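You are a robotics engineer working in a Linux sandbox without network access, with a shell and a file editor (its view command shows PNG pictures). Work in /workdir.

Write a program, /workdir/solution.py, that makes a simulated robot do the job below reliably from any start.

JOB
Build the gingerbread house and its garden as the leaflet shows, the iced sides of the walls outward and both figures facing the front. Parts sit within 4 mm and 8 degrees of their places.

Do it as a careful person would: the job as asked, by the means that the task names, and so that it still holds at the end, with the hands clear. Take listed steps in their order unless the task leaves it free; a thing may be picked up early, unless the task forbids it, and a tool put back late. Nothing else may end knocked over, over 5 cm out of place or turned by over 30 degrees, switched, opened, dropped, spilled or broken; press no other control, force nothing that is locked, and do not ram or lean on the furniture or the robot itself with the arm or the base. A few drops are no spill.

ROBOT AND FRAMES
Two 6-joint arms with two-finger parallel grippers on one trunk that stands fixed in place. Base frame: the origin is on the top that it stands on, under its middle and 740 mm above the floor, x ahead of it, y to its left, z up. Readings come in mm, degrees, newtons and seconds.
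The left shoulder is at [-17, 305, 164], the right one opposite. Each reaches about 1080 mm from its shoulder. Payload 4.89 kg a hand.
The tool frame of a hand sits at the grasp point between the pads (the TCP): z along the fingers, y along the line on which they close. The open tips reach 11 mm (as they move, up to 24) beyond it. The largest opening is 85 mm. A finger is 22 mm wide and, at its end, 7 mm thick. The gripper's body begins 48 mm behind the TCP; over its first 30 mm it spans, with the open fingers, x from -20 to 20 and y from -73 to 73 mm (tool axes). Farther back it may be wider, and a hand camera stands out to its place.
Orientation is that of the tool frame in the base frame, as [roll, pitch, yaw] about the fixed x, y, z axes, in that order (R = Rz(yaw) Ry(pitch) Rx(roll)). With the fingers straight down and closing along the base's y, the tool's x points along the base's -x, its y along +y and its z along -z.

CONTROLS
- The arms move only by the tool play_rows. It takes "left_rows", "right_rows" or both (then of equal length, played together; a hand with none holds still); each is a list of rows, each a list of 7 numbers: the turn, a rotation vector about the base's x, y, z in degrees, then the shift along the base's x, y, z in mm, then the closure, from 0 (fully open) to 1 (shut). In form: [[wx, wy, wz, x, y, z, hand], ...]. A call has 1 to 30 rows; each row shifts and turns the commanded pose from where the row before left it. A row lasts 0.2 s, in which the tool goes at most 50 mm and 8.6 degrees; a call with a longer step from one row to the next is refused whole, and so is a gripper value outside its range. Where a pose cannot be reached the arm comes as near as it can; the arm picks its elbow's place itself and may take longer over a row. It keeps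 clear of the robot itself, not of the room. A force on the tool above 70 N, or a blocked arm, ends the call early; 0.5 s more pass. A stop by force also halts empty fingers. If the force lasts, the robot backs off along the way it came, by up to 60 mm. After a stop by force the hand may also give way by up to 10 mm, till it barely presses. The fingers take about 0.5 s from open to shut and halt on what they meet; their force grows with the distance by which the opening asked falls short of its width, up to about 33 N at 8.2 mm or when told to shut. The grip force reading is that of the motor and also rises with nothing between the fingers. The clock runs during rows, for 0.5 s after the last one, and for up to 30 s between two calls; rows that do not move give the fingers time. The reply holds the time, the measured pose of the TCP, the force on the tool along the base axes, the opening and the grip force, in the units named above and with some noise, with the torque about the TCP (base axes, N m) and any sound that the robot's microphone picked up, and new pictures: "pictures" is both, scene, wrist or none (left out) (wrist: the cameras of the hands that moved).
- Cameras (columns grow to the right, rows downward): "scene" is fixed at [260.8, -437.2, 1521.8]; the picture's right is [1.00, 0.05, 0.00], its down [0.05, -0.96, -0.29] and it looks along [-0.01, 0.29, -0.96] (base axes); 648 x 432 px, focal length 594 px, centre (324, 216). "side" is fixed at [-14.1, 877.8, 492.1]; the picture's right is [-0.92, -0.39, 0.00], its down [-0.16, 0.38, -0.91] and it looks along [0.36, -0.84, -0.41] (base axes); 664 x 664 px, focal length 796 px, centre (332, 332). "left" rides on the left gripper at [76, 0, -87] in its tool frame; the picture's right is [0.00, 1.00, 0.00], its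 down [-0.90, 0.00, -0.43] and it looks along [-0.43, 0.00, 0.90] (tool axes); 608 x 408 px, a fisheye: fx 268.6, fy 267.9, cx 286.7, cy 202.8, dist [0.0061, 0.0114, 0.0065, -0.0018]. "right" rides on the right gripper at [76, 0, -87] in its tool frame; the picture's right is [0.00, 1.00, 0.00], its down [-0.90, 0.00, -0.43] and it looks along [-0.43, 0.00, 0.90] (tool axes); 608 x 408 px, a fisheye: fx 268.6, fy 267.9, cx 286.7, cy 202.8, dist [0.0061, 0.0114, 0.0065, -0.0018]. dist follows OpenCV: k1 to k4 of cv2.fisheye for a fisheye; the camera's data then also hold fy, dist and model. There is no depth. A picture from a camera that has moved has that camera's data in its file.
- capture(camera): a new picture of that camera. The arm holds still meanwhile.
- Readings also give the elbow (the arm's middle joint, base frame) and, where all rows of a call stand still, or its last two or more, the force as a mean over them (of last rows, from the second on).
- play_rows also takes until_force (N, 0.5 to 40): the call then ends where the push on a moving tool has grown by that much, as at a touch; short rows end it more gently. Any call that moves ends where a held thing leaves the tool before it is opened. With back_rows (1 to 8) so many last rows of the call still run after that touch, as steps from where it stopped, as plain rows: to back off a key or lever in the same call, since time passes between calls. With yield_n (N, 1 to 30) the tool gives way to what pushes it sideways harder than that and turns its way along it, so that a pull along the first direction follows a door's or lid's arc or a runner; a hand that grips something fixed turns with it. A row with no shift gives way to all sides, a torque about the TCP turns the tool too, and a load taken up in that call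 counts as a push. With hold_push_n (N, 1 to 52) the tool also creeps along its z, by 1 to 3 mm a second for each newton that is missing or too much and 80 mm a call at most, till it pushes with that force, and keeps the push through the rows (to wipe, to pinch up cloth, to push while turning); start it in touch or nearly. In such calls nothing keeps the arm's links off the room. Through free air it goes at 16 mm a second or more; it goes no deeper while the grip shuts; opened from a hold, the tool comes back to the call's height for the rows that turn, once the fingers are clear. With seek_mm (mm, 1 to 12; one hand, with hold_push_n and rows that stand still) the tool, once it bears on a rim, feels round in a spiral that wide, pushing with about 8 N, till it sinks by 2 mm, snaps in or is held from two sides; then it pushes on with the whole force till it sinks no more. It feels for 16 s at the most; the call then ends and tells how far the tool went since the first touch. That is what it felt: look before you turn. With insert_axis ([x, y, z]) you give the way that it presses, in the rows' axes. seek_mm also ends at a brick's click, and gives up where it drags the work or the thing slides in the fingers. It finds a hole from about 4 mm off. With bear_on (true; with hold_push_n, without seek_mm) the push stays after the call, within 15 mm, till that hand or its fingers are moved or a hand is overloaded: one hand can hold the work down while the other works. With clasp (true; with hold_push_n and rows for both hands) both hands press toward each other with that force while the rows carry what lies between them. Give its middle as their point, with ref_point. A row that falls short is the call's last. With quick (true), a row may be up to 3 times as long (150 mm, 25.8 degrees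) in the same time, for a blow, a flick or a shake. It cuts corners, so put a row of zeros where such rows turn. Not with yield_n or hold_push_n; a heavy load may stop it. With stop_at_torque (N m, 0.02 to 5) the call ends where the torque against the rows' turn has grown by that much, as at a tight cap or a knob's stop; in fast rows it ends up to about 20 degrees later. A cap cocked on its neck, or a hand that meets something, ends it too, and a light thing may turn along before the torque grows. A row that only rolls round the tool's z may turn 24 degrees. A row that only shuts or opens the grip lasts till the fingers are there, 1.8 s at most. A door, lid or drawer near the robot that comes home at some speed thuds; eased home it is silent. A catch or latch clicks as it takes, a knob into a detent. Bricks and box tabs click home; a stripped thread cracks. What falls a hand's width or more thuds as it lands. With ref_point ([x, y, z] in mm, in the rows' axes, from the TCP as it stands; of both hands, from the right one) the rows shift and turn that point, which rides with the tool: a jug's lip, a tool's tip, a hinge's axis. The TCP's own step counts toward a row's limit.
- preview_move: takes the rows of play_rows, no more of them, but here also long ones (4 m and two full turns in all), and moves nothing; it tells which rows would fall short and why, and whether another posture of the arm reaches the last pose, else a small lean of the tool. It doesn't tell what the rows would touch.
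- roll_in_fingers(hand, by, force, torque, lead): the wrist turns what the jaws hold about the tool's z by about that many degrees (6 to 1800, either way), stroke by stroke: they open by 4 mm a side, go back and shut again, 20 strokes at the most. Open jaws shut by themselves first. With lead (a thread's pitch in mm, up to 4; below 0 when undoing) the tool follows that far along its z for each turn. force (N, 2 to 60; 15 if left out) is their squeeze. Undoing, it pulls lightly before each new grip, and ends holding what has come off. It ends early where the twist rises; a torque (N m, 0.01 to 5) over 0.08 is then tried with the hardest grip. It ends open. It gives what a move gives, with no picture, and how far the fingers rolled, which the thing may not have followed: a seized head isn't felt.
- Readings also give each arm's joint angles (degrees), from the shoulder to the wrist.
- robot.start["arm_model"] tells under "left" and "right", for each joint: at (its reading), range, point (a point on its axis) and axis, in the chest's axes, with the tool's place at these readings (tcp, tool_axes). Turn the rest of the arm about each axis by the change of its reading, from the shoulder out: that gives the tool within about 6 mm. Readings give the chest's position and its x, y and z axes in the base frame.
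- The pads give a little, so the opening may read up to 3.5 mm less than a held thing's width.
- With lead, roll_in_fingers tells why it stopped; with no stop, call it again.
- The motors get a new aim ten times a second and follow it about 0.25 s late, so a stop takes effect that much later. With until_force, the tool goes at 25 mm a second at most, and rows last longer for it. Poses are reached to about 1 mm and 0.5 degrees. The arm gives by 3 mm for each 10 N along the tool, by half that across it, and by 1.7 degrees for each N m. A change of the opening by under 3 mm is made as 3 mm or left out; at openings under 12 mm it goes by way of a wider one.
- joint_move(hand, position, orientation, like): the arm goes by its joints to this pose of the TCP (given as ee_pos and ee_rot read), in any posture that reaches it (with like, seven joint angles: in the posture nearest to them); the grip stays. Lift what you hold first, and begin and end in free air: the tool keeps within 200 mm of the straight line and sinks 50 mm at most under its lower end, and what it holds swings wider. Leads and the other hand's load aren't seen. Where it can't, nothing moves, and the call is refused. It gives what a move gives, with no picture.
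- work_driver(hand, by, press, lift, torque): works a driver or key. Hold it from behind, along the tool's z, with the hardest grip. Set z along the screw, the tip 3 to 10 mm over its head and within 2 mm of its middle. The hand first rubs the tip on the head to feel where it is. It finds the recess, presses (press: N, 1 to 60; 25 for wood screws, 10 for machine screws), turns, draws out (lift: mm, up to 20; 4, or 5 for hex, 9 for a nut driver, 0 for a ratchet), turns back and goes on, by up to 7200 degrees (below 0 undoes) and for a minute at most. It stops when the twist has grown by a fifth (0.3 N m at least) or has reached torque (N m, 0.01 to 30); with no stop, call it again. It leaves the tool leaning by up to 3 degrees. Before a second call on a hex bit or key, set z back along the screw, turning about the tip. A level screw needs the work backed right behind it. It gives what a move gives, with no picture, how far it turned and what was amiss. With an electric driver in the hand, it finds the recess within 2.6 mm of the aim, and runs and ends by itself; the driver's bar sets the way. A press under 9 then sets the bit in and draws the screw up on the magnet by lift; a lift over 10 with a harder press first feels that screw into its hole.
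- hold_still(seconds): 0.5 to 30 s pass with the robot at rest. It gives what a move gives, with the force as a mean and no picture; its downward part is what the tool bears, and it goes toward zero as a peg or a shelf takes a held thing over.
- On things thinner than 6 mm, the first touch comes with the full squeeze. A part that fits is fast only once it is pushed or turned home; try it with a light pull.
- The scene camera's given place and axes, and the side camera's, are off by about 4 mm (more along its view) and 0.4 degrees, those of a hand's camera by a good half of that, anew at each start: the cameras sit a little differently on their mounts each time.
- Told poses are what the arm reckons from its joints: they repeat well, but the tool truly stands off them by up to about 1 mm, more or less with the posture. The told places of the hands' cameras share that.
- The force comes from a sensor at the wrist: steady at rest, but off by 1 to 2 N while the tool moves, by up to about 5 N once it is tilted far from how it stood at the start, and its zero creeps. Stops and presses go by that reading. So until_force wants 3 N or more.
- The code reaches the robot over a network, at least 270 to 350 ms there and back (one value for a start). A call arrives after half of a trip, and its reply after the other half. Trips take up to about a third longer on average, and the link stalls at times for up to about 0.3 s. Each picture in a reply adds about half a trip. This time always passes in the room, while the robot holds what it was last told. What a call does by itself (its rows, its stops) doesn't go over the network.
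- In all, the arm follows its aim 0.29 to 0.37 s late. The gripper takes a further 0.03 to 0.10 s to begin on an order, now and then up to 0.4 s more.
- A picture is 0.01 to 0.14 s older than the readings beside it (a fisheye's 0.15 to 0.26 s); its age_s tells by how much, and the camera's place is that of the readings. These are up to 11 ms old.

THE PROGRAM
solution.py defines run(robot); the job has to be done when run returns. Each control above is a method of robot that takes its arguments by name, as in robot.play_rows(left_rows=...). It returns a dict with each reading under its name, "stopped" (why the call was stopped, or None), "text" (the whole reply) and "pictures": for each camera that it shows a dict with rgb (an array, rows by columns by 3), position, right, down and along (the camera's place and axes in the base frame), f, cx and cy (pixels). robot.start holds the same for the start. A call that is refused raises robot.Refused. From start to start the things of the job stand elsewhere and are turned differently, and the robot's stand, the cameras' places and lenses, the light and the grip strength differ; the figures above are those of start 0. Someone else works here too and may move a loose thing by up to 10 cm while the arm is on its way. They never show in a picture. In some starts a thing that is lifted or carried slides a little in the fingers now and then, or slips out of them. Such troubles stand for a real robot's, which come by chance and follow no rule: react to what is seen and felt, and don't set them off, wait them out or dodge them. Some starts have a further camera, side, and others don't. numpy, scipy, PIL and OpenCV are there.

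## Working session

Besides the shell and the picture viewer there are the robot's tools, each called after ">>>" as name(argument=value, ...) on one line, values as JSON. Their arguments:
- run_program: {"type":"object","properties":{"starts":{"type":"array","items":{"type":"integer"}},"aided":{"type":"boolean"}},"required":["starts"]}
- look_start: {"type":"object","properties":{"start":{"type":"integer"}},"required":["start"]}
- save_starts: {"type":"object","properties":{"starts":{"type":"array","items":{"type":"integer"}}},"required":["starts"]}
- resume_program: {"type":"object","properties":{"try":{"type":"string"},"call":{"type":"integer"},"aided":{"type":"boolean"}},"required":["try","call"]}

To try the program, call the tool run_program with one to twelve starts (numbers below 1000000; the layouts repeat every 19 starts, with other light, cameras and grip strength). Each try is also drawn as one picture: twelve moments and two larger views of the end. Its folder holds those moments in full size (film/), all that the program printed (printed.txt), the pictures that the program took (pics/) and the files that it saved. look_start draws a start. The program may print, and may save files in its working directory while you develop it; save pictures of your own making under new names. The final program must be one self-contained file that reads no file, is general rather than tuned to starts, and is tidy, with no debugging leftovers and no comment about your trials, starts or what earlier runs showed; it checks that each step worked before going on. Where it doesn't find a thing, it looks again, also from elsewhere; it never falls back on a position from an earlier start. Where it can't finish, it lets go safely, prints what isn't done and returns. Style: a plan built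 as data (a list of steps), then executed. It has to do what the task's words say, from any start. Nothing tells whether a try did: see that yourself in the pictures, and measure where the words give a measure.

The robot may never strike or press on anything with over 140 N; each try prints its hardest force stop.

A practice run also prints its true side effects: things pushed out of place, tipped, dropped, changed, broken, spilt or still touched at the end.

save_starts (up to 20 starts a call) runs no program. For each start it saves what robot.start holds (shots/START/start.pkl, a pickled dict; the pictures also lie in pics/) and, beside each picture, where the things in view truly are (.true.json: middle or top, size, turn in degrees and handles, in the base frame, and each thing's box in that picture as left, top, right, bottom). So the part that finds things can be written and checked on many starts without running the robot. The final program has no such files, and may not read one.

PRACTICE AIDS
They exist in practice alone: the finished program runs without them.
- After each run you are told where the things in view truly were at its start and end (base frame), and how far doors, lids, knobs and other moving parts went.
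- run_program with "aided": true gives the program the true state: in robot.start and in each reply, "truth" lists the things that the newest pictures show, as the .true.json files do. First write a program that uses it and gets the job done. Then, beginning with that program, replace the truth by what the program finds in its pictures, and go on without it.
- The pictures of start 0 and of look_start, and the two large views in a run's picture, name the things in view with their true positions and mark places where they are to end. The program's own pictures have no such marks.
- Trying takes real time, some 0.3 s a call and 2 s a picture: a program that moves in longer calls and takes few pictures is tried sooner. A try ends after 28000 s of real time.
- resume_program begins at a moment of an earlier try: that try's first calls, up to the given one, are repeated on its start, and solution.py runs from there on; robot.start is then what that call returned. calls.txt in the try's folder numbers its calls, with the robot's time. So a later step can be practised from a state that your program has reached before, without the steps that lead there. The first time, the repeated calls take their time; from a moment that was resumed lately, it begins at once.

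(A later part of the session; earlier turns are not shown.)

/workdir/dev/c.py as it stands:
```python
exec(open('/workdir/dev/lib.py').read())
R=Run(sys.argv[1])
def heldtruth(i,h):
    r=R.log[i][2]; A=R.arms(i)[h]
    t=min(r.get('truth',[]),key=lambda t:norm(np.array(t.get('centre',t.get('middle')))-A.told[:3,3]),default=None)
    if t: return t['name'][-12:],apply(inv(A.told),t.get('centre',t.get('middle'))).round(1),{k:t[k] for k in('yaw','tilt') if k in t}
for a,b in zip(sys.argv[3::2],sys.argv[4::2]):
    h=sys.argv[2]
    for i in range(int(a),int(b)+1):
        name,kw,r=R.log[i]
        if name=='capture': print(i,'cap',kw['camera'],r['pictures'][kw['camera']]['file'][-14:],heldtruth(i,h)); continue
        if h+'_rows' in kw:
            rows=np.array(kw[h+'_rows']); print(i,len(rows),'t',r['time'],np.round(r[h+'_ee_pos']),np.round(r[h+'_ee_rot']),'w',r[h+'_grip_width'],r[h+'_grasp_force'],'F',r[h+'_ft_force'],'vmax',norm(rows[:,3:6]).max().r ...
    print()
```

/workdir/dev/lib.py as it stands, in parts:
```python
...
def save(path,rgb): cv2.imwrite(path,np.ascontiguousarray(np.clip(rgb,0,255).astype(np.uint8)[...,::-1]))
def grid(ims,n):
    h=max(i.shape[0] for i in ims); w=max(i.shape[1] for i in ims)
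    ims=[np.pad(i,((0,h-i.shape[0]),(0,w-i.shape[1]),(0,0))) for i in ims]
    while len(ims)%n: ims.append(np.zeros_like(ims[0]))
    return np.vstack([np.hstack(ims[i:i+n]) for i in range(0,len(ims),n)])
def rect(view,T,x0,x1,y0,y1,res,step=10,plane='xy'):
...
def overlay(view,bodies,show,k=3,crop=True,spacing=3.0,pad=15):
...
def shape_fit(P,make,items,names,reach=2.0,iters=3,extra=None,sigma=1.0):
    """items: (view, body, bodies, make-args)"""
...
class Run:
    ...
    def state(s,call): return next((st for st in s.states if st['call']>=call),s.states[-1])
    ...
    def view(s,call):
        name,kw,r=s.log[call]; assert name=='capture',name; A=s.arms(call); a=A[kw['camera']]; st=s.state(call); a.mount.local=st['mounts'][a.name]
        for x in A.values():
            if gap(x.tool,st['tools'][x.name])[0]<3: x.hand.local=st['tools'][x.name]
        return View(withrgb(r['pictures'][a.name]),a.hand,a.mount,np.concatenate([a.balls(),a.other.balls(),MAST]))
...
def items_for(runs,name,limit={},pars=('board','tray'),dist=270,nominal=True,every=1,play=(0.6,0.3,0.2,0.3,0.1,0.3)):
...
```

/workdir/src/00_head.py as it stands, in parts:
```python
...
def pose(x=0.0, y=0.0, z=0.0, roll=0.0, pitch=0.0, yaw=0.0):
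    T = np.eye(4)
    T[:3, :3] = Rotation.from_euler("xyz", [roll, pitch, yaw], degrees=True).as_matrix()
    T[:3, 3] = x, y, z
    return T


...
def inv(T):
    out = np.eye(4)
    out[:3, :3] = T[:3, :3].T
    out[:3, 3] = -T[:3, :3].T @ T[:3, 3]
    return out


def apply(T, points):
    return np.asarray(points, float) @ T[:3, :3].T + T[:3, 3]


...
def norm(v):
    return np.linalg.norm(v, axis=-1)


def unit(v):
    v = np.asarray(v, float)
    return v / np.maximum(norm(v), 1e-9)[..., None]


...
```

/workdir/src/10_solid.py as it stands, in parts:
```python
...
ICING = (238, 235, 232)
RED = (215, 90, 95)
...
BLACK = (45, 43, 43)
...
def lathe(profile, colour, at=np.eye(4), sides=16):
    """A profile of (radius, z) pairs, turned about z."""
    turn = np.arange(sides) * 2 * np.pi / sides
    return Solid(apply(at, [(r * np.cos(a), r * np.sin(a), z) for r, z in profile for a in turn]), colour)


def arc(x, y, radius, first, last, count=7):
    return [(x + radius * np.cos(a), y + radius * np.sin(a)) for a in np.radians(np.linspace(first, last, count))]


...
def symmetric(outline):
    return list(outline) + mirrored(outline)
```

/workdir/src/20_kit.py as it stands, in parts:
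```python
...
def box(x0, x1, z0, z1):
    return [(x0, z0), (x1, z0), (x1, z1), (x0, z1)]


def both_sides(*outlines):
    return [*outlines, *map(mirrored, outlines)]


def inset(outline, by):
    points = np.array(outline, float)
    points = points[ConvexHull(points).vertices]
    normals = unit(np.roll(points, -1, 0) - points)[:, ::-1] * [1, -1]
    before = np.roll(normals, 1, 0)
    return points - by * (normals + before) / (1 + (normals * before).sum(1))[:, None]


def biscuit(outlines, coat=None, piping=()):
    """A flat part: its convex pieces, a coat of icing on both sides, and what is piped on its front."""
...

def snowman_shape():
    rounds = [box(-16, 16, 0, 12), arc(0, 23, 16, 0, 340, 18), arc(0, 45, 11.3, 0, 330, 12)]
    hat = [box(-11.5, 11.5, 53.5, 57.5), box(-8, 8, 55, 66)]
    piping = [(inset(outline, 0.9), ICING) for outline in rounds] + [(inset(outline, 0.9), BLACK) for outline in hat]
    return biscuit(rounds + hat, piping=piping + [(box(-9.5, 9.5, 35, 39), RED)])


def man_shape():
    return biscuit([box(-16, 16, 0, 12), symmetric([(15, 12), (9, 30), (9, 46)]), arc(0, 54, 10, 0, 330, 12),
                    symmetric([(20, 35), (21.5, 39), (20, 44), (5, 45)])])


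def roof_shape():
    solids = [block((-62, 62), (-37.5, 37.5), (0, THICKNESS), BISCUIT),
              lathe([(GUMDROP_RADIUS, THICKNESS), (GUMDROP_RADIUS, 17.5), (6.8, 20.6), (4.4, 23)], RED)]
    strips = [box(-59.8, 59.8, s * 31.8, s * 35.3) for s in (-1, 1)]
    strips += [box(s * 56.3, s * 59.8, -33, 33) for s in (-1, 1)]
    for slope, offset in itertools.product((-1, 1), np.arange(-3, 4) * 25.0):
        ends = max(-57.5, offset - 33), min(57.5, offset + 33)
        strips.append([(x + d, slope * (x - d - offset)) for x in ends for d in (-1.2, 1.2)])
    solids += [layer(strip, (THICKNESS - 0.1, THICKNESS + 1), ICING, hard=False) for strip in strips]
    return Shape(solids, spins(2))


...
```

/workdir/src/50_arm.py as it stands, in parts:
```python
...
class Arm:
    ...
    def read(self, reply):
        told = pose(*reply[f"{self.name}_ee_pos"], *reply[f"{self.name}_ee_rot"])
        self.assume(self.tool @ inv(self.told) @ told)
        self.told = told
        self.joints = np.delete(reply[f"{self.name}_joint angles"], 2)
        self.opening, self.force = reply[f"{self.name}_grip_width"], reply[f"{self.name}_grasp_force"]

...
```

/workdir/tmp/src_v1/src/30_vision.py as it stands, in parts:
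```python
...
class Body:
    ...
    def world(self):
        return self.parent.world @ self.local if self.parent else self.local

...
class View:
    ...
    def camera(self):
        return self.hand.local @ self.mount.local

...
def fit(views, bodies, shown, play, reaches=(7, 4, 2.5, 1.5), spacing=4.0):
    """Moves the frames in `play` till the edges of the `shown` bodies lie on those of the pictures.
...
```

View /workdir/tmp/a.png

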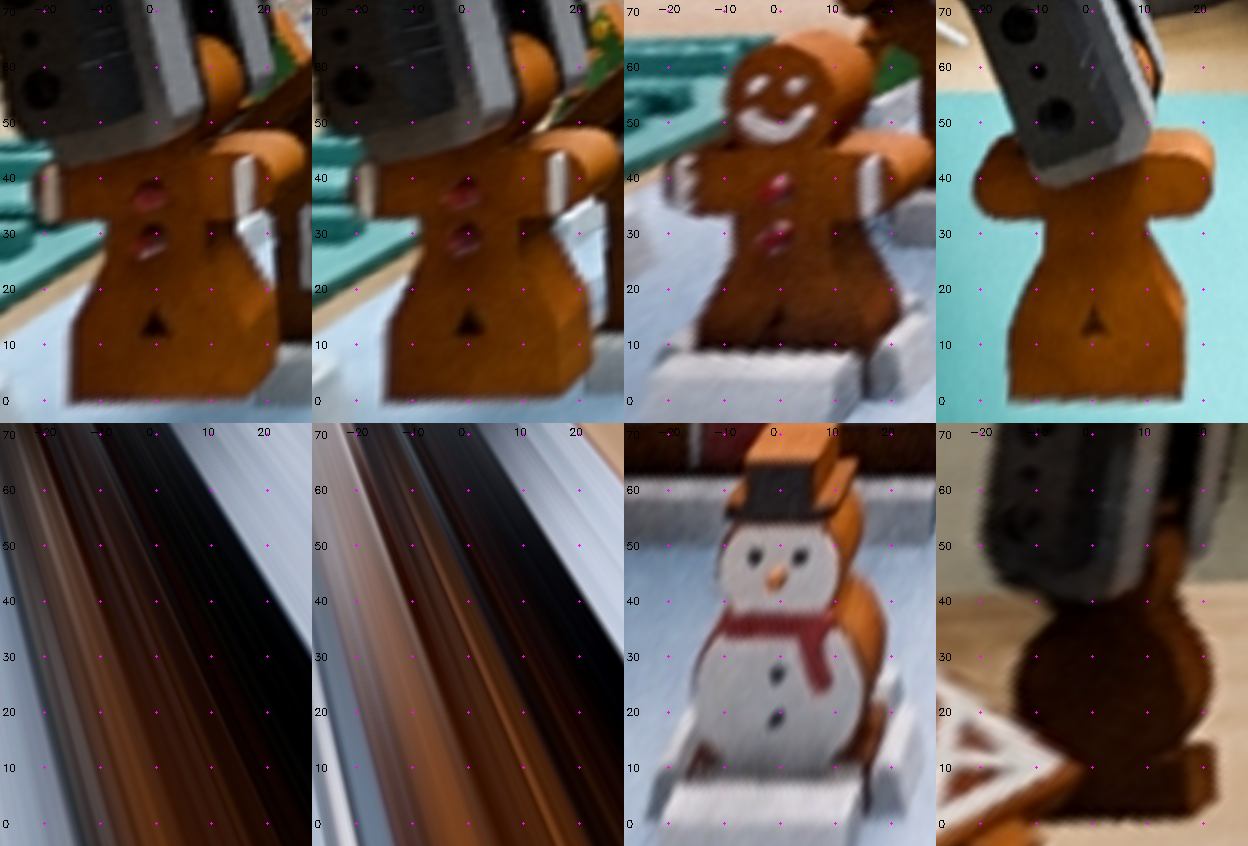

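```bash
cd /workdir; export OMP_NUM_THREADS=1; cat > dev/d7.py <<'E'
exec(open('/workdir/dev/lib.py').read())
runs=[Run(n) for n in('012_start11','012_start17','012_start12','012_start3')]
DARK=(150,40,50)
def man(P):
    arm=arc(P['ax'],P['az'],P['ar'],-90,90,7)
    pieces=[symmetric([(P['fw'],0),(P['fw'],P['fh']),(P['ww'],P['wz'])]),box(-P['ww'],P['ww'],P['wz']-2,48),symmetric(arm),arc(0,P['hz'],P['hr'],0,340,18)]
    pip=[(o,ICING) for o in both_sides(box(P['c0'],P['c1'],P['az']-5.3,P['az']+5.3))]
    pip+=[(arc(0,P[k],P['br'],0,315,8),RED) for k in('b1','b2')]
    pip+=[(o,ICING) for o in both_sides(arc(P['ex'],P['ez'],1.6,0,300,6))]
    pip+=[(arc(0,P['sz'],P['sr'],200,340,5),ICING)]
    return biscuit(pieces,piping=pip).solids
def snow(P):
    rounds=[arc(0,P['z1'],P['r1'],0,340,18),arc(0,P['z2'],P['r2'],0,340,18)]
    hat=[box(-P['bw'],P['bw'],P['b0'],P['b1']),box(-P['hw'],P['hw'],P['b0']+.5,P['h1'])]
    pip=[(inset(o,P['in']),ICING) for o in rounds]+[(inset(o,P['hin']),BLACK) for o in hat]+[(box(-P['sw'],P['sw'],P['s0'],P['s1']),RED)]
    return biscuit([box(-P['fw'],P['fw'],0,P['fh'])]+rounds+hat,piping=pip).solids
if 'man' in sys.argv:
  P=dict(fw=15.5,fh=12,ww=9.2,wz=28,ax=15.5,az=39,ar=6,hz=55,hr=9.7,c0=15.5,c1=19,b1=37.5,b2=29,br=2.7,ex=3.5,ez=57,sz=53,sr=6)
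  items,extra=items_for(runs,'gingerbread man',pars=('hand','board','tray'),dist=260,nominal=False,play=(2,.5,1,.5,1,.5))
  print(len(items)); items=items[::max(1,len(items)//36)]; extra={i[1]:extra[i[1]] for i in items}
  for _ in range(2): shape_fit(P,man,items,list(P),extra=extra,iters=2)
else:
  P=dict(fw=15.5,fh=11,z1=23,r1=15.5,z2=45,r2=11,bw=9.5,b0=54,b1=57,hw=6.3,h1=66,sw=10,s0=34,s1=38); P['in']=0.9; P['hin']=0.3
  items,extra=items_for(runs,'snowman',pars=('hand','board','tray'),dist=290,nominal=False,play=(2,.5,1,.5,1,.5))
  print(len(items)); items=items[::max(1,len(items)//36)]; extra={i[1]:extra[i[1]] for i in items}
  for _ in range(2): shape_fit(P,snow,items,list(P),extra=extra,iters=2)
ims=[]
for v,b,B,_ in sorted(items,key=lambda i:norm(i[0].camera[:3,3]-i[1].world[:3,3]))[:24:2]:
    im=overlay(v,B,[b],k=3,pad=8); s=min(1,300/max(im.shape[:2])); ims.append(cv2.resize(im,None,fx=s,fy=s,interpolation=cv2.INTER_AREA))
save(f'/workdir/tmp/{sys.argv[1]}.png',grid(ims,6))
E
(python3 dev/d7.py man & python3 dev/d7.py snow; wait)
```

```text
59
fit 4611 0.9 0.281 {'fw': 15.8, 'fh': 10.6, 'z1': 23.4, 'r1': 15.7, 'z2': 45.1, 'r2': 11.3, 'bw': 9.9, 'b0': 54.2, 'b1': 57.2, 'hw': 6.4, 'h1': 65.0, 'sw': 10.0, 's0': 34.1, 's1': 38.4, 'in': 0.5, 'hin': 0.7}
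fit 4549 0.9 0.261 {'fw': 15.8, 'fh': 10.3, 'z1': 23.2, 'r1': 15.7, 'z2': 45.0, 'r2': 11.3, 'bw': 9.9, 'b0': 54.0, 'b1': 57.0, 'hw': 6.4, 'h1': 64.8, 'sw': 10.0, 's0': 33.7, 's1': 38.2, 'in': 0.4, 'hin': 0.8}
104
fit 6012 0.84 0.271 {'fw': 15.7, 'fh': 12.2, 'ww': 8.5, 'wz': 26.1, 'ax': 16.0, 'az': 38.8, 'ar': 5.7, 'hz': 54.0, 'hr': 10.1, 'c0': 15.0, 'c1': 18.6, 'b1': 37.3, 'b2': 29.0, 'br': 2.6, 'ex': 3.6, 'ez': 57.0, 'sz': 53.2, 'sr': 6.9}
fit 6044 0.84 0.256 {'fw': 15.7, 'fh': 12.1, 'ww': 8.4, 'wz': 26.1, 'ax': 16.1, 'az': 38.8, 'ar': 5.7, 'hz': 53.9, 'hr': 10.1, 'c0': 15.1, 'c1': 18.7, 'b1': 37.3, 'b2': 29.0, 'br': 2.6, 'ex': 3.6, 'ez': 56.9, 'sz': 53.2, 'sr': 7.0}
```

```bash
cd /workdir; python3 -c "
import cv2,numpy as np
a=cv2.imread('tmp/man.png');b=cv2.imread('tmp/snow.png');w=max(a.shape[1],b.shape[1])
f=lambda i:np.pad(i,((0,0),(0,w-i.shape[1]),(0,0)))
cv2.imwrite('tmp/a.png',cv2.resize(np.vstack([f(a),f(b)]),None,fx=.8,fy=.8,interpolation=cv2.INTER_AREA))"
```

```text
(no output)
```

View /workdir/tmp/a.png

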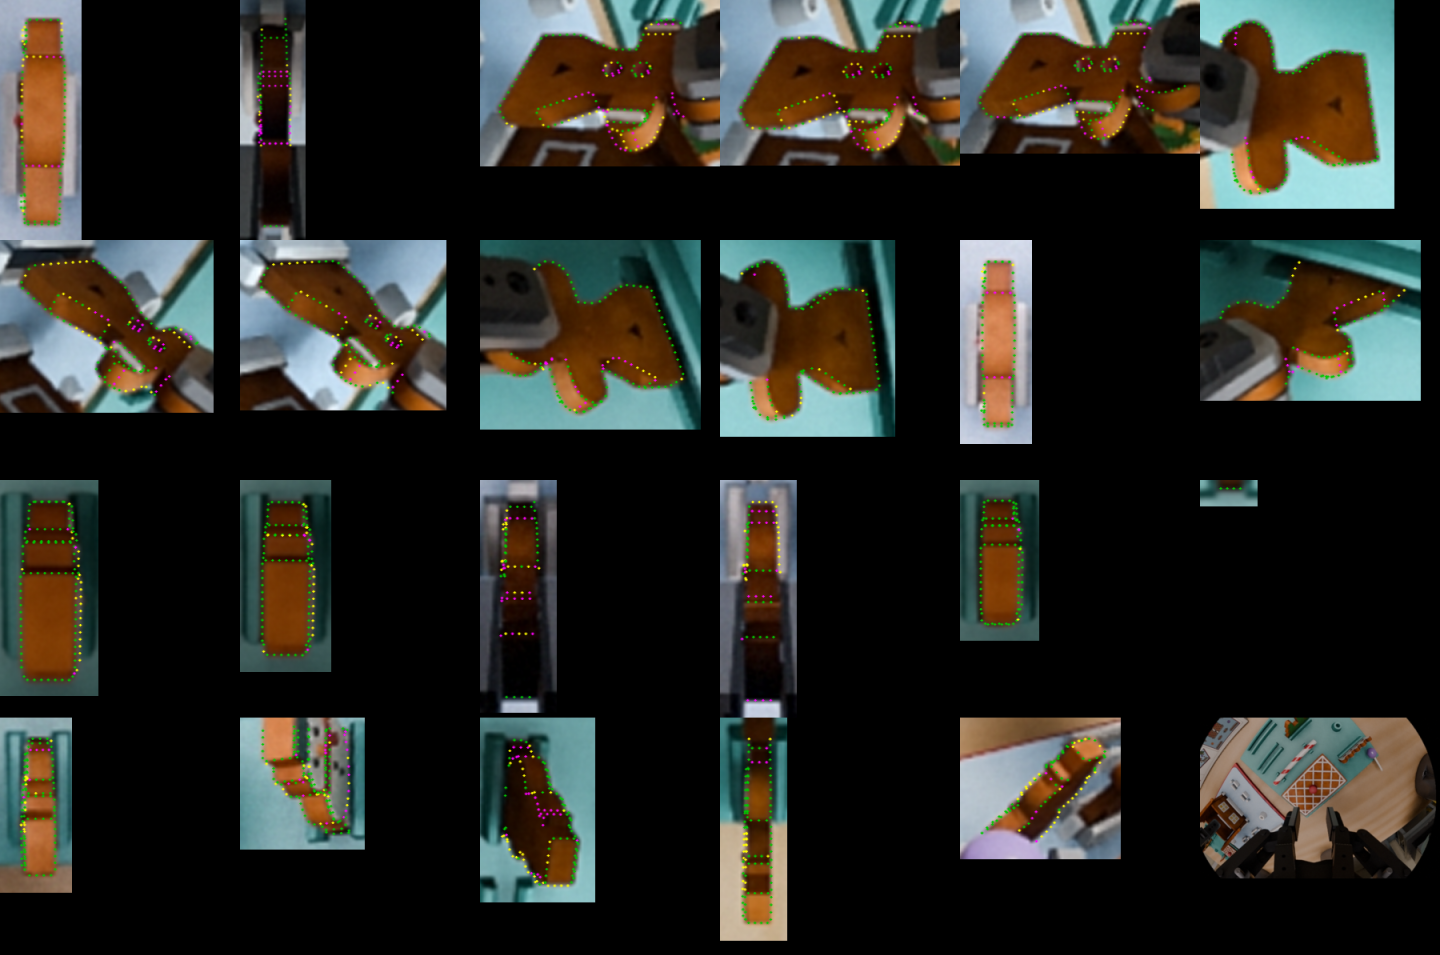

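```bash
cd /workdir; export OMP_NUM_THREADS=1; python3 - <<'E'
import re
s=open('src/20_kit.py').read()
a=s.index('def snowman_shape'); b=s.index('def roof_shape')
s=s[:a]+'''def snowman_shape():
    rounds = [arc(0, 23.2, 15.7, 0, 340, 18), arc(0, 45, 11.3, 0, 340, 18)]
    hat = [box(-9.9, 9.9, 54, 57), box(-6.4, 6.4, 54.5, 65)]
    piping = [(inset(outline, 0.5), ICING) for outline in rounds] + [(inset(outline, 0.7), BLACK) for outline in hat]
    return biscuit([box(-15.8, 15.8, 0, 10.3), *rounds, *hat], piping=piping + [(box(-10, 10, 33.7, 38.2), RED)])


def man_shape():
    face = [*both_sides(arc(3.6, 57, 1.6, 0, 300, 6)), arc(0, 53.2, 7, 200, 340, 5)]
    piping = [(outline, ICING) for outline in face + both_sides(box(15.1, 18.7, 33.5, 44.1))]
    return biscuit([symmetric([(15.7, 0), (15.7, 12), (8.4, 26)]), box(-8.4, 8.4, 24, 48),
                    symmetric(arc(16, 38.8, 5.7, -90, 90)), arc(0, 54, 10.1, 0, 340, 18)], piping=piping)


'''+s[b:]
open('src/20_kit.py','w').write(s)
E
python3 dev/d5.py; grep -n "lollipop" runs/012_start11/log.txt | cut -c1-220 | tail -42
```

```text
stick start12 260 130
stick start17 227 130
stick start17 329 136
stick start11 547 149
552 {'camera': 'left'} 555 {'camera': 'left'} 559 {'camera': 'left'} 575 {'camera': 'right'} 577 {'camera': 'right'} 579 {'camera': 'left'} 580 {'camera': 'right'} 583 {'camera': 'left'} 584 {'camera': 'right'} 184:[265 p89 t709]        purple lollipop [ 208.1 -320.6   16.1   92.5    2.6   57.8]
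192:[278 p92 t751]        orange lollipop [286.2 411.1  53.5  -3.    0.6 108. ]
193:[278 p92 t751]        purple lollipop [ 208.1 -320.6   16.1   92.5    2.6   57.8]
206:[300 p98 t816]        orange lollipop [286.2 411.1  53.5  -3.    0.6 108. ]
207:[300 p98 t816]        purple lollipop [ 208.1 -320.6   16.1   92.5    2.6   57.8]
374:[533 p192 t1356] STEP orange lollipop 0
375:[533 p192 t1356]   pick left orange lollipop [286.2 411.1  53.5  -3.    0.6 108. ] tool in part [  -0.2   -0.9   18.   178.9    2.8 -123. ]
376:[536 p193 t1369]    fit 1 tray 0.56/701 [-0. -0. -0.  0.  0.  0.]; orange lollipop 0.72/21 [ 0.2  1.2  1.8 -0.3 -0.7 -0. ] cpu 0.1
377:[538 p194 t1372]    fit 2 tray 0.57/1461 [ 0.2 -0.1 -0.   0.   0.   0. ]; orange lollipop 0.73/66 [-0.7 -0.9  2.4  0.6  1.  -0. ] cpu 0.3
380:[550 p197 t1407]    fit 3 board 0.80/1432 [ 0.1 -0.4  0.   0.   0.  -0. ]; orange lollipop 0.71/95 [-0.1  0.1 -0.2  0.3  0.4 -0. ]; wall 0.52/20 ; forked tree half 0.66/161 ; pointed tree half 0.70/332 ; gingerbread 
383:[553 p199 t1412]    fit 2 board 0.85/1071 [-0.1  0.1  0.  -0.  -0.   0. ]; orange lollipop 0.66/68 [-0.1 -0.  -0.2  0.1  0.8 -0. ]; wall 0.40/24 ; forked tree half 0.66/156 ; pointed tree half 0.68/216 ; gingerbread 
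386:[556 p201 t1417]    fit 2 board 0.81/1074 [ 0.2 -0.1  0.  -0.  -0.  -0. ]; orange lollipop 0.63/48 [ 0.1 -0.1  0.2 -0.3  0.4 -0. ]; wall 0.35/26 ; forked tree half 0.62/148 ; pointed tree half 0.67/189 ; gingerbread 
388:[560 p203 t1423]    fit 2 board 0.82/1078 [-0.1  0.   0.  -0.  -0.  -0. ]; orange lollipop 0.76/70 [-0.6  4.6 -0.2 -5.  -2.6  0. ]; wall 0.58/36 ; forked tree half 0.72/145 ; pointed tree half 0.71/222 ; gingerbread 
389:[560 p203 t1423]   placed orange lollipop off by [-0.6  4.6 -0.2 -5.  -2.6  0. ]
390:[560 p203 t1423] STEP purple lollipop 0
391:[560 p203 t1423]   pick left purple lollipop [ 208.1 -320.6   16.1   92.5    2.6   57.8] tool in part [  0.4  18.4   1.2 114.9 -53.9 -28.8]
392:[564 p204 t1438]    fit 1 tray 0.75/553 [ 0.2  0.7 -0.   0.  -0.   0. ]; purple lollipop 0.88/52 [ 0.7  0.6 -0.7  0.2  1.4 -0. ] cpu 0.1
393:[566 p205 t1440]    fit 2 tray 0.74/952 [ 0.1 -0.1  0.   0.  -0.  -0. ]; purple lollipop 0.86/105 [ 0.4  1.2  0.7 -0.6  0.5 -0. ] cpu 0.2
396:[577 p208 t1472]    fit 3 board 0.81/1766 [-0.3  0.3 -0.  -0.   0.   0. ]; purple lollipop 0.51/94 [ 0.   0.1  0.1  0.3 -0.2 -0. ]; forked tree half 0.61/38 ; pointed tree half 0.51/85 ; snowman 0.67/334 ; roof panel
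399:[580 p210 t1479]    fit 2 board 0.79/1311 [-0.1  0.1  0.   0.  -0.   0. ]; purple lollipop 0.36/53 [-0.   0.2 -0.2  0.3  0.1 -0. ]; gable 0.64/157 ; wall 0.00/2 ; forked tree half 0.67/34 ; pointed tree half 0.59/9 ;
400:[580 p210 t1479]    fit 2 board 0.79/1313 [-0. -0.  0.  0. -0.  0.]; purple lollipop 0.55/49 [ 0.  -0.   0.   0.1  0.2 -0. ]; gable 0.65/158 ; wall 0.00/1 ; forked tree half 0.67/34 ; pointed tree half 0.59/9 ; snowm
405:[584 p212 t1488]    fit 2 board 0.81/1133 [ 0.  -0.2 -0.   0.  -0.   0. ]; purple lollipop 0.63/49 [-0.1 -0.2  0.3 -0.2  0.3  0. ]; gable 0.67/150 ; wall 0.21/6 ; forked tree half 0.43/8 ; pointed tree half 0.49/14 ;
408:[585 p212 t1492] SETBACK the purple lollipop has slipped out of the fingers
414:[601 p216 t1533]        purple lollipop [ 268.1 -107.6    9.4   89.9   -0.9   74.3]
421:[621 p221 t1610]        purple lollipop [ 268.1 -107.6    9.4   89.9   -0.9   74.3]
427:[637 p225 t1660]        purple lollipop [ 268.1 -107.6    9.4   89.9   -0.9   74.3]
428:[637 p225 t1660] STEP purple lollipop 2
429:[637 p225 t1660] SETBACK there is no way to bring a purple lollipop to its place
435:[653 p229 t1728]        purple lollipop [ 268.1 -107.6    9.4   89.9   -0.9   74.3]
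441:[671 p233 t1790]        purple lollipop [ 268.1 -107.6    9.4   89.9   -0.9   74.3]
447:[685 p236 t1839]        purple lollipop [ 268.1 -107.6    9.4   89.9   -0.9   74.3]
448:[685 p236 t1839] STEP purple lollipop 3
449:[685 p236 t1839] SETBACK there is no way to bring a purple lollipop to its place
455:[701 p240 t1908]        purple lollipop [ 268.1 -107.6    9.4   89.9   -0.9   74.3]
461:[717 p244 t1956]        purple lollipop [ 268.1 -107.6    9.4   89.9   -0.9   74.3]
462:[717 p244 t1956] STEP purple lollipop 4
463:[717 p244 t1956] SETBACK there is no way to bring a purple lollipop to its place
469:[733 p248 t2027]        purple lollipop [ 268.1 -107.6    9.4   89.9   -0.9   74.3]
475:[750 p252 t2076]        purple lollipop [ 268.1 -107.6    9.4   89.9   -0.9   74.3]
481:[769 p256 t2144]        purple lollipop [ 268.1 -107.6    9.4   89.9   -0.9   74.3]
482:[769 p256 t2144] STEP purple lollipop 5
483:[769 p256 t2144] SETBACK there is no way to bring a purple lollipop to its place
```

View /workdir/tmp/a.png

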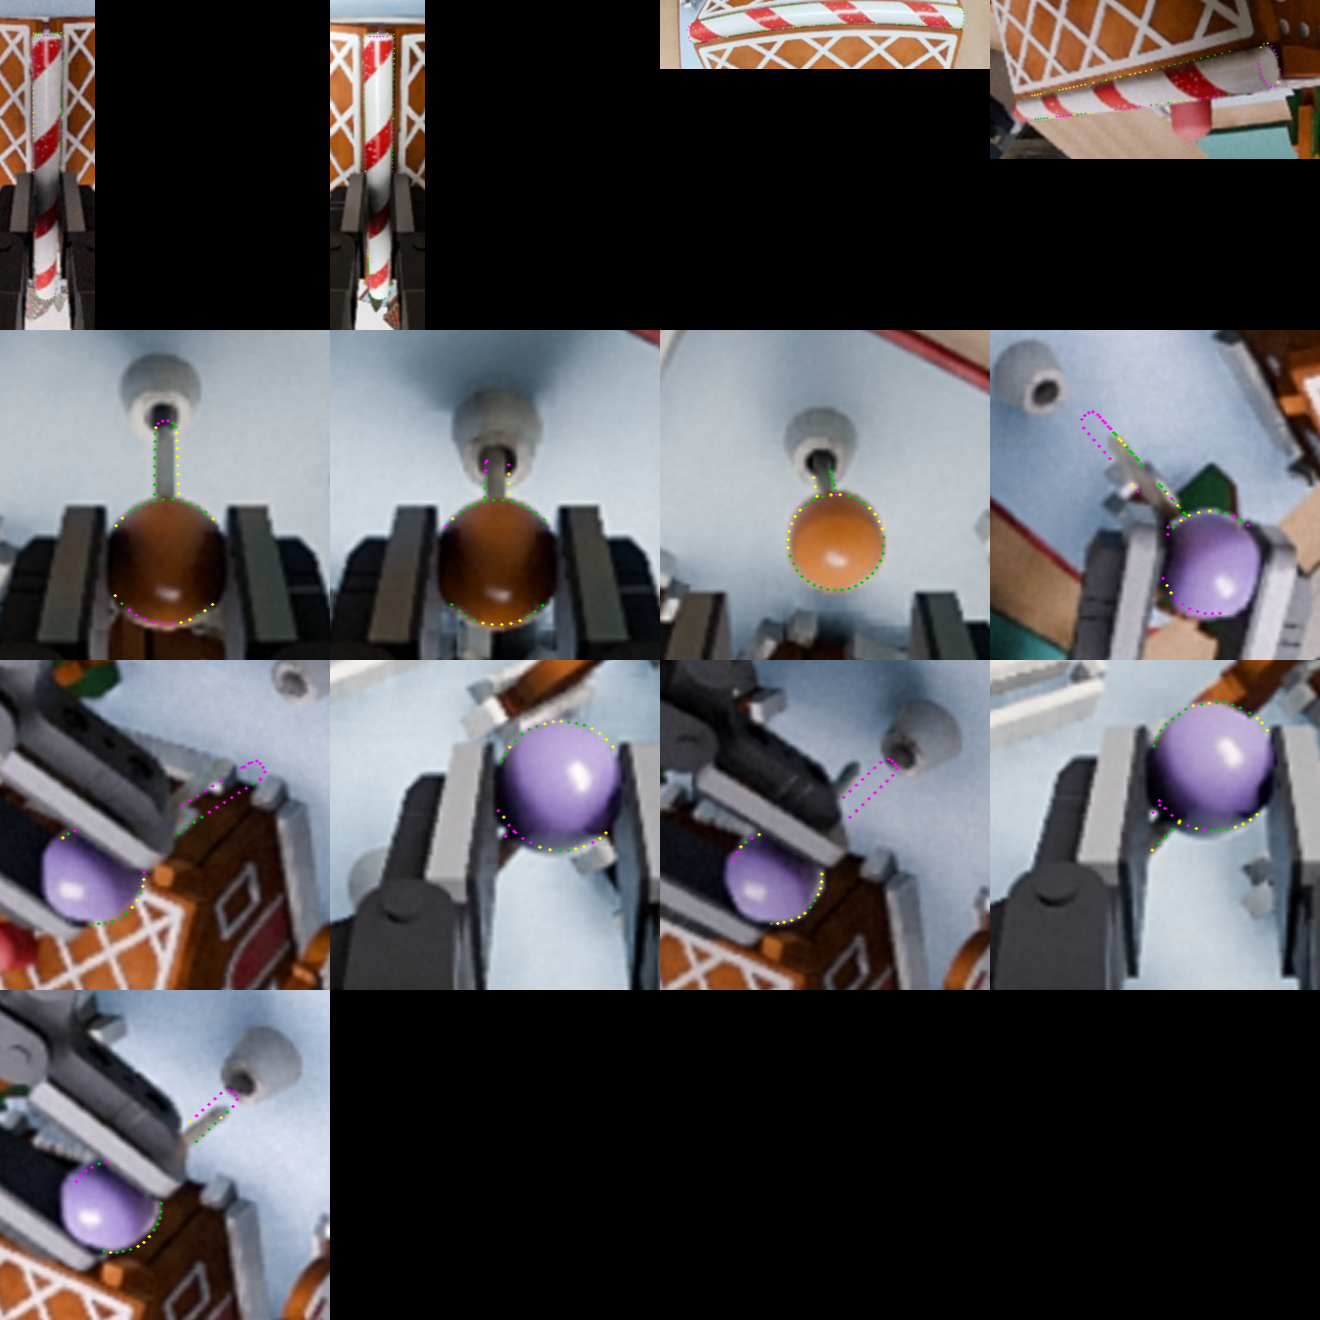

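```bash
cd /workdir; export OMP_NUM_THREADS=1; grep -n "def man_shape" -A6 src/20_kit.py | head -12; grep -n "grip 1[34]\|pick .* roof" runs/012_start*/log.txt | cut -c1-190 | head -50
cat > dev/d8.py <<'E'
exec(open('/workdir/dev/lib.py').read())
runs=[Run(n) for n in('012_start11','012_start17','012_start12','012_start3')]
items,extra=items_for(runs,'candy stick',pars=('hand','board',None),dist=260,nominal=False,play=(2,1,1,0,1,1))
items=items[::max(1,len(items)//40)]; extra={i[1]:extra[i[1]] for i in items}; print(len(items))
P=dict(r=5,re=3.5,l0=58,l1=60)
for col in (ICING,(236,215,212),(235,195,195),(230,170,170)):
    mk=lambda P:[lathe([(P['re'],-P['l1']),(P['r'],-P['l0']),(P['r'],P['l0']),(P['re'],P['l1'])],col,pose(pitch=90))]
    shape_fit(P,mk,items,list(P),extra=extra,iters=2)
    for par in ('hand','board',None):
        m=[fit([v],B,[b],{})[b] for v,b,B,_ in items if b.par==par]
        print(col,par,len(m),np.percentile([x.share for x in m if x.expected>15] or [0],[10,50,90]).round(2))
E
python3 dev/d8.py
```

```text
89:def man_shape():
90-    face = [*both_sides(arc(3.6, 57, 1.6, 0, 300, 6)), arc(0, 53.2, 7, 200, 340, 5)]
91-    piping = [(outline, ICING) for outline in face + both_sides(box(15.1, 18.7, 33.5, 44.1))]
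92-    return biscuit([symmetric([(15.7, 0), (15.7, 12), (8.4, 26)]), box(-8.4, 8.4, 24, 48),
93-                    symmetric(arc(16, 38.8, 5.7, -90, 90)), arc(0, 54, 10.1, 0, 340, 18)], piping=piping)
94-
95-
runs/012_start11/log.txt:35:[68 p22 t200]    grip 13.0 -> 12.5 0.1
runs/012_start11/log.txt:95:[147 p58 t372]   pick right roof panel [ 226.7 -191.4    7.6    0.5    0.3  -89.4] tool in part [  0.    0.   33.5 180.    0.   90. ]
runs/012_start11/log.txt:99:[155 p60 t391]    grip 13.9 -> 16.1 4.8
runs/012_start11/log.txt:134:[199 p69 t525]   pick left roof panel [ 172.2  -40.3   15.    17.4    4.2 -104.8] tool in part [  -0.     0.    33.5 -180.     0.  -135. ]
runs/012_start11/log.txt:138:[208 p71 t556]    grip 13.9 -> 15.6 5.0
runs/012_start11/log.txt:152:[226 p75 t606]   pick left roof panel [210.6 -17.   22.4  -0.   -0.1  32.3] tool in part [  0.   -0.   33.5 180.    0.  -30. ]
runs/012_start11/log.txt:156:[235 p77 t638]    grip 13.9 -> 16.1 3.9
runs/012_start11/log.txt:210:[300 p98 t816]   pick left roof panel [ 337.5  186.1   14.7   21.3   -0.7 -178.8] tool in part [   0.     0.    33.5 -180.     0.  -135. ]
runs/012_start11/log.txt:214:[308 p100 t843]    grip 13.9 -> 15.6 4.6
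runs/012_start11/log.txt:229:[327 p110 t881]   pick right roof panel [234.9 289.5   7.7  -0.6   0.1  91.4] tool in part [  0.   -0.   33.5 180.    0.   60. ]
runs/012_start11/log.txt:233:[337 p112 t911]    grip 13.9 -> 16.1 5.9
runs/012_start11/log.txt:270:[388 p134 t1024]    grip 13.0 -> 12.7 0.1
runs/012_start11/log.txt:272:[390 p134 t1028]    grip 13.0 -> 12.7 0.1
runs/012_start11/log.txt:359:[514 p184 t1316]    grip 13.0 -> 13.3 0.1
runs/012_start11/log.txt:361:[516 p184 t1319]    grip 13.0 -> 12.7 0.0
runs/012_start12/log.txt:18:[41 p12 t138]    grip 13.0 -> 12.7 0.1
runs/012_start12/log.txt:20:[43 p12 t142]    grip 13.0 -> 12.7 0.2
runs/012_start12/log.txt:52:[79 p25 t233]    grip 13.0 -> 12.7 0.0
runs/012_start12/log.txt:94:[137 p49 t370]    grip 13.0 -> 13.3 0.1
runs/012_start12/log.txt:96:[139 p49 t373]    grip 13.0 -> 12.7 0.1
runs/012_start12/log.txt:116:[162 p61 t425]   pick right roof panel [ 256.6 -135.2    7.5    0.4    0.3  -88.5] tool in part [   0.    -0.    33.5 -180.     0.   -90. ]
runs/012_start12/log.txt:120:[170 p63 t445]    grip 13.9 -> 16.0 7.8
runs/012_start12/log.txt:135:[189 p73 t487]   pick right roof panel [221.6 329.6   7.8  -0.1  -0.4 -21.3] tool in part [  0.   -0.   33.5 180.    0.   -0. ]
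runs/012_start12/log.txt:139:[198 p75 t512]    grip 13.9 -> 16.0 6.2
runs/012_start17/log.txt:18:[41 p12 t137]    grip 13.0 -> 12.7 0.0
runs/012_start17/log.txt:77:[124 p46 t336]    grip 13.0 -> 13.2 0.0
runs/012_start17/log.txt:79:[126 p46 t340]    grip 13.0 -> 12.7 0.1
runs/012_start17/log.txt:81:[128 p46 t343]    grip 13.0 -> 12.4 0.0
runs/012_start17/log.txt:101:[150 p58 t388]   pick right roof panel [244.2 -89.2   7.5   1.1   0.2 -89.8] tool in part [   0.     0.    33.5  180.     0.  -105. ]
runs/012_start17/log.txt:105:[158 p60 t409]    grip 13.9 -> 15.1 6.0
runs/012_start17/log.txt:120:[178 p70 t456]   pick left roof panel [250.9 392.8   7.3   0.6   0.1 -92.9] tool in part [ -0.    4.4  36.5 180.   12.   90. ]
runs/012_start17/log.txt:124:[189 p72 t489]    grip 13.9 -> 15.7 4.7
runs/012_start17/log.txt:161:[241 p94 t610]    grip 13.0 -> 12.7 0.1
runs/012_start17/log.txt:163:[243 p94 t613]    grip 13.0 -> 12.7 0.1
runs/012_start17/log.txt:165:[245 p94 t616]    grip 13.0 -> 12.7 0.1
runs/012_start17/log.txt:184:[270 p104 t669]    grip 13.0 -> 12.7 0.1
runs/012_start17/log.txt:186:[272 p104 t673]    grip 13.0 -> 12.7 0.1
runs/012_start17/log.txt:316:[441 p171 t1080]    grip 13.0 -> 13.2 0.1
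runs/012_start17/log.txt:318:[443 p171 t1084]    grip 13.0 -> 12.7 0.1
runs/012_start3/log.txt:18:[41 p12 t138]    grip 13.0 -> 12.9 0.1
runs/012_start3/log.txt:20:[43 p12 t141]    grip 13.0 -> 12.9 0.1
runs/012_start3/log.txt:22:[45 p12 t145]    grip 13.0 -> 12.6 0.0
runs/012_start3/log.txt:81:[129 p46 t347]    grip 13.0 -> 13.3 0.1
runs/012_start3/log.txt:83:[131 p46 t351]    grip 13.0 -> 12.9 0.1
runs/012_start3/log.txt:85:[133 p46 t354]    grip 13.0 -> 12.9 0.1
runs/012_start3/log.txt:105:[156 p58 t406]   pick right roof panel [246.5 -97.5   7.2   1.    0.  -83.3] tool in part [  0.   -0.   33.5 180.    0.   45. ]
runs/012_start3/log.txt:109:[165 p60 t432]    grip 13.9 -> 15.5 4.1
runs/012_start3/log.txt:124:[185 p70 t480]   pick left roof panel [243.4 390.5   7.2  -0.4  -0.1  90. ] tool in part [ -3.8  -2.2  36.5 180.  -12.   30. ]
runs/012_start3/log.txt:128:[195 p72 t510]    grip 13.9 -> 13.7 0.1
runs/012_start3/log.txt:129:[197 p72 t514]    grip 13.9 -> 13.7 0.1
52
fit 3414 0.7 0.214 {'r': 5.2, 're': 4.5, 'l0': 58.4, 'l1': 59.8}
(238, 235, 232) hand 9 [0.34 0.47 0.58]
(238, 235, 232) board 27 [0.51 0.59 0.68]
(238, 235, 232) None 16 [0.   0.77 0.87]
fit 3545 0.7 0.221 {'r': 5.2, 're': 4.6, 'l0': 58.0, 'l1': 59.6}
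(236, 215, 212) hand 9 [0.37 0.49 0.58]
(236, 215, 212) board 27 [0.46 0.54 0.7 ]
(236, 215, 212) None 16 [0.   0.77 0.87]
fit 3502 0.66 0.242 {'r': 5.1, 're': 4.6, 'l0': 57.4, 'l1': 59.5}
(235, 195, 195) hand 9 [0.39 0.44 0.55]
(235, 195, 195) board 27 [0.3  0.49 0.68]
(235, 195, 195) None 16 [0.   0.77 0.87]
fit 3460 0.65 0.257 {'r': 5.2, 're': 4.7, 'l0': 57.0, 'l1': 59.6}
(230, 170, 170) hand 9 [0.38 0.47 0.59]
(230, 170, 170) board 27 [0.26 0.49 0.66]
(230, 170, 170) None 16 [0.   0.7  0.84]
```

```bash
cd /workdir; export OMP_NUM_THREADS=1; sed -n 124,142p runs/012_start3/log.txt | cut -c1-200; python3 dev/c.py 012_start3 left 190 203 | cut -c1-200
cat > dev/d9.py <<'E'
exec(open('/workdir/dev/lib.py').read())
runs=[Run(n) for n in('012_start11','012_start17','012_start12','012_start3')]
out=[]
for R in runs:
    for c,(nm,kw,r) in enumerate(R.log):
        if nm!='capture': continue
        st=R.state(c)
        if not 0<=st['call']-c<=3: continue
        p=r['pictures'][kw['camera']]; eye=np.array(p['position'])
        for k,(bn,T,par) in enumerate(st['bodies']):
            d=apply(inv(T),eye)-[0,0,15]
            if 'roof' in bn and par!='hand' and unit(T[:3,3]-eye)@p['along']>0.7 and -0.1<unit(d)[2]<0.45: out.append((norm(d),R,c,k,d))
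ims=[]
for dist,R,c,k,d in sorted(out,key=lambda o:o[0])[:8]:
    T=R.state(c)['bodies'][k][1]@pose(yaw=np.degrees(np.arctan2(d[1],d[0]))+90); print(round(dist),unit(d)[2].round(2))
    ims.append(rect(R.view(c),T,-15,15,-2,28,0.1,5,'xz'))
save('/workdir/tmp/a.png',grid(ims,4))
E
python3 dev/d9.py
```

```text
[185 p70 t480]   pick left roof panel [243.4 390.5   7.2  -0.4  -0.1  90. ] tool in part [ -3.8  -2.2  36.5 180.  -12.   30. ]
[190 p71 t499]    fit 1 tray 0.72/538 [ 0.1  0.6 -0.  -0.   0.  -0. ]; roof panel 0.83/934 [-0.9 -0.   0.4 -0.1  0.2  0.1] cpu 0.3
[192 p72 t502]    fit 2 tray 0.68/1058 [-0.1  0.  -0.  -0.   0.  -0. ]; roof panel 0.85/1987 [-0.  -0.   0.5  0.1 -0.  -0. ] cpu 0.6
[194 p72 t508]    felt [0.1, 2.2, 0.6]
[195 p72 t510]    grip 13.9 -> 13.7 0.1
[197 p72 t514]    grip 13.9 -> 13.7 0.1
[199 p72 t518]    grip 13.85 -> 13.7 0.0
[201 p72 t521]    grip 13.85 -> 13.7 0.0
[203 p72 t525]    grip 13.1 -> 12.6 0.1
[204 p72 t526] SETBACK the fingers did not get hold of the roof panel
[205 p72 t530]    felt [0.1, 1.4, -0.2]
[221 p76 t569] survey lost ['wall'] cpu 13
[221 p76 t569]        board [303.3 153.5  -0.4  -0.1   0.1 -90.8]
[221 p76 t569]        tray [305.1 435.5   0.1  -0.   -0.1 -90.1]
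[221 p76 t569]        tray [ 313.2 -135.7   -0.1    0.     0.   -83.3]
[221 p76 t569]        leaflet [481.3 126.3   0.1   0.    0.  -96.9]
[221 p76 t569]        roof panel [243.5 389.6   8.2  -0.4   0.1  90. ]
[221 p76 t569]        candy stick [310.9 -99.9  12.4   0.    0.1  96.8]
[221 p76 t569]        orange lollipop [203.9 478.5  18.3  88.9   0.7  79. ]
190 cap left s/225_left.png ('d roof panel', array([ -1.7,  -1.6, 113.8]), {'yaw': -90.0, 'tilt': 0})
191 7 t 501.8 [248. 379.  80.] [180. -12. 120.] w 32.6 0.1 F [0.1, 1.4, 0.6] vmax 19.0 0.0 
192 cap left s/227_left.png ('d roof panel', array([-1.3, -0.1, 61.1]), {'yaw': -90.0, 'tilt': 0})
193 6 t 505.2 [249. 379.  80.] [-180.  -12.  120.] w 32.6 0.1 F [0.0, 1.3, 0.7] vmax 0.0 0.0 
194 11 t 508.4 [246. 384.  54.] [180. -12. 120.] w 32.6 0.0 F [0.1, 2.2, 0.6] vmax 4.0 0.0 
195 3 t 510.1 [246. 384.  54.] [180. -12. 120.] w 13.7 0.1 F [0.4, 1.6, 0.4] vmax 0.0 0.0 
196 3 t 511.9 [246. 384.  54.] [180. -12. 120.] w 22.6 0.1 F [0.5, 1.9, 0.7] vmax 0.0 0.0 
197 3 t 513.9 [246. 384.  54.] [180. -12. 120.] w 13.7 0.1 F [0.4, 1.9, 0.5] vmax 0.0 0.0 
198 3 t 515.7 [246. 384.  54.] [180. -12. 120.] w 22.6 0.0 F [0.3, 1.7, 0.7] vmax 0.0 0.0 
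199 3 t 517.5 [246. 384.  54.] [180. -12. 120.] w 13.7 0.0 F [0.2, 1.7, 0.5] vmax 0.0 0.0 
200 3 t 519.3 [246. 384.  54.] [180. -12. 120.] w 22.6 0.1 F [0.4, 1.9, 0.5] vmax 0.0 0.0 
201 3 t 521.1 [246. 384.  54.] [180. -12. 120.] w 13.7 0.0 F [0.3, 1.9, 0.5] vmax 0.0 0.0 
202 3 t 522.9 [246. 384.  54.] [180. -12. 120.] w 22.6 0.1 F [0.0, 2.1, 0.4] vmax 0.0 0.0 
203 3 t 524.7 [246. 384.  54.] [180. -12. 120.] w 12.6 0.1 F [0.4, 1.8, 0.8] vmax 0.0 0.0 

104 0.26
104 0.26
104 0.26
104 0.26
134 0.15
135 0.33
136 0.29
136 0.29
```

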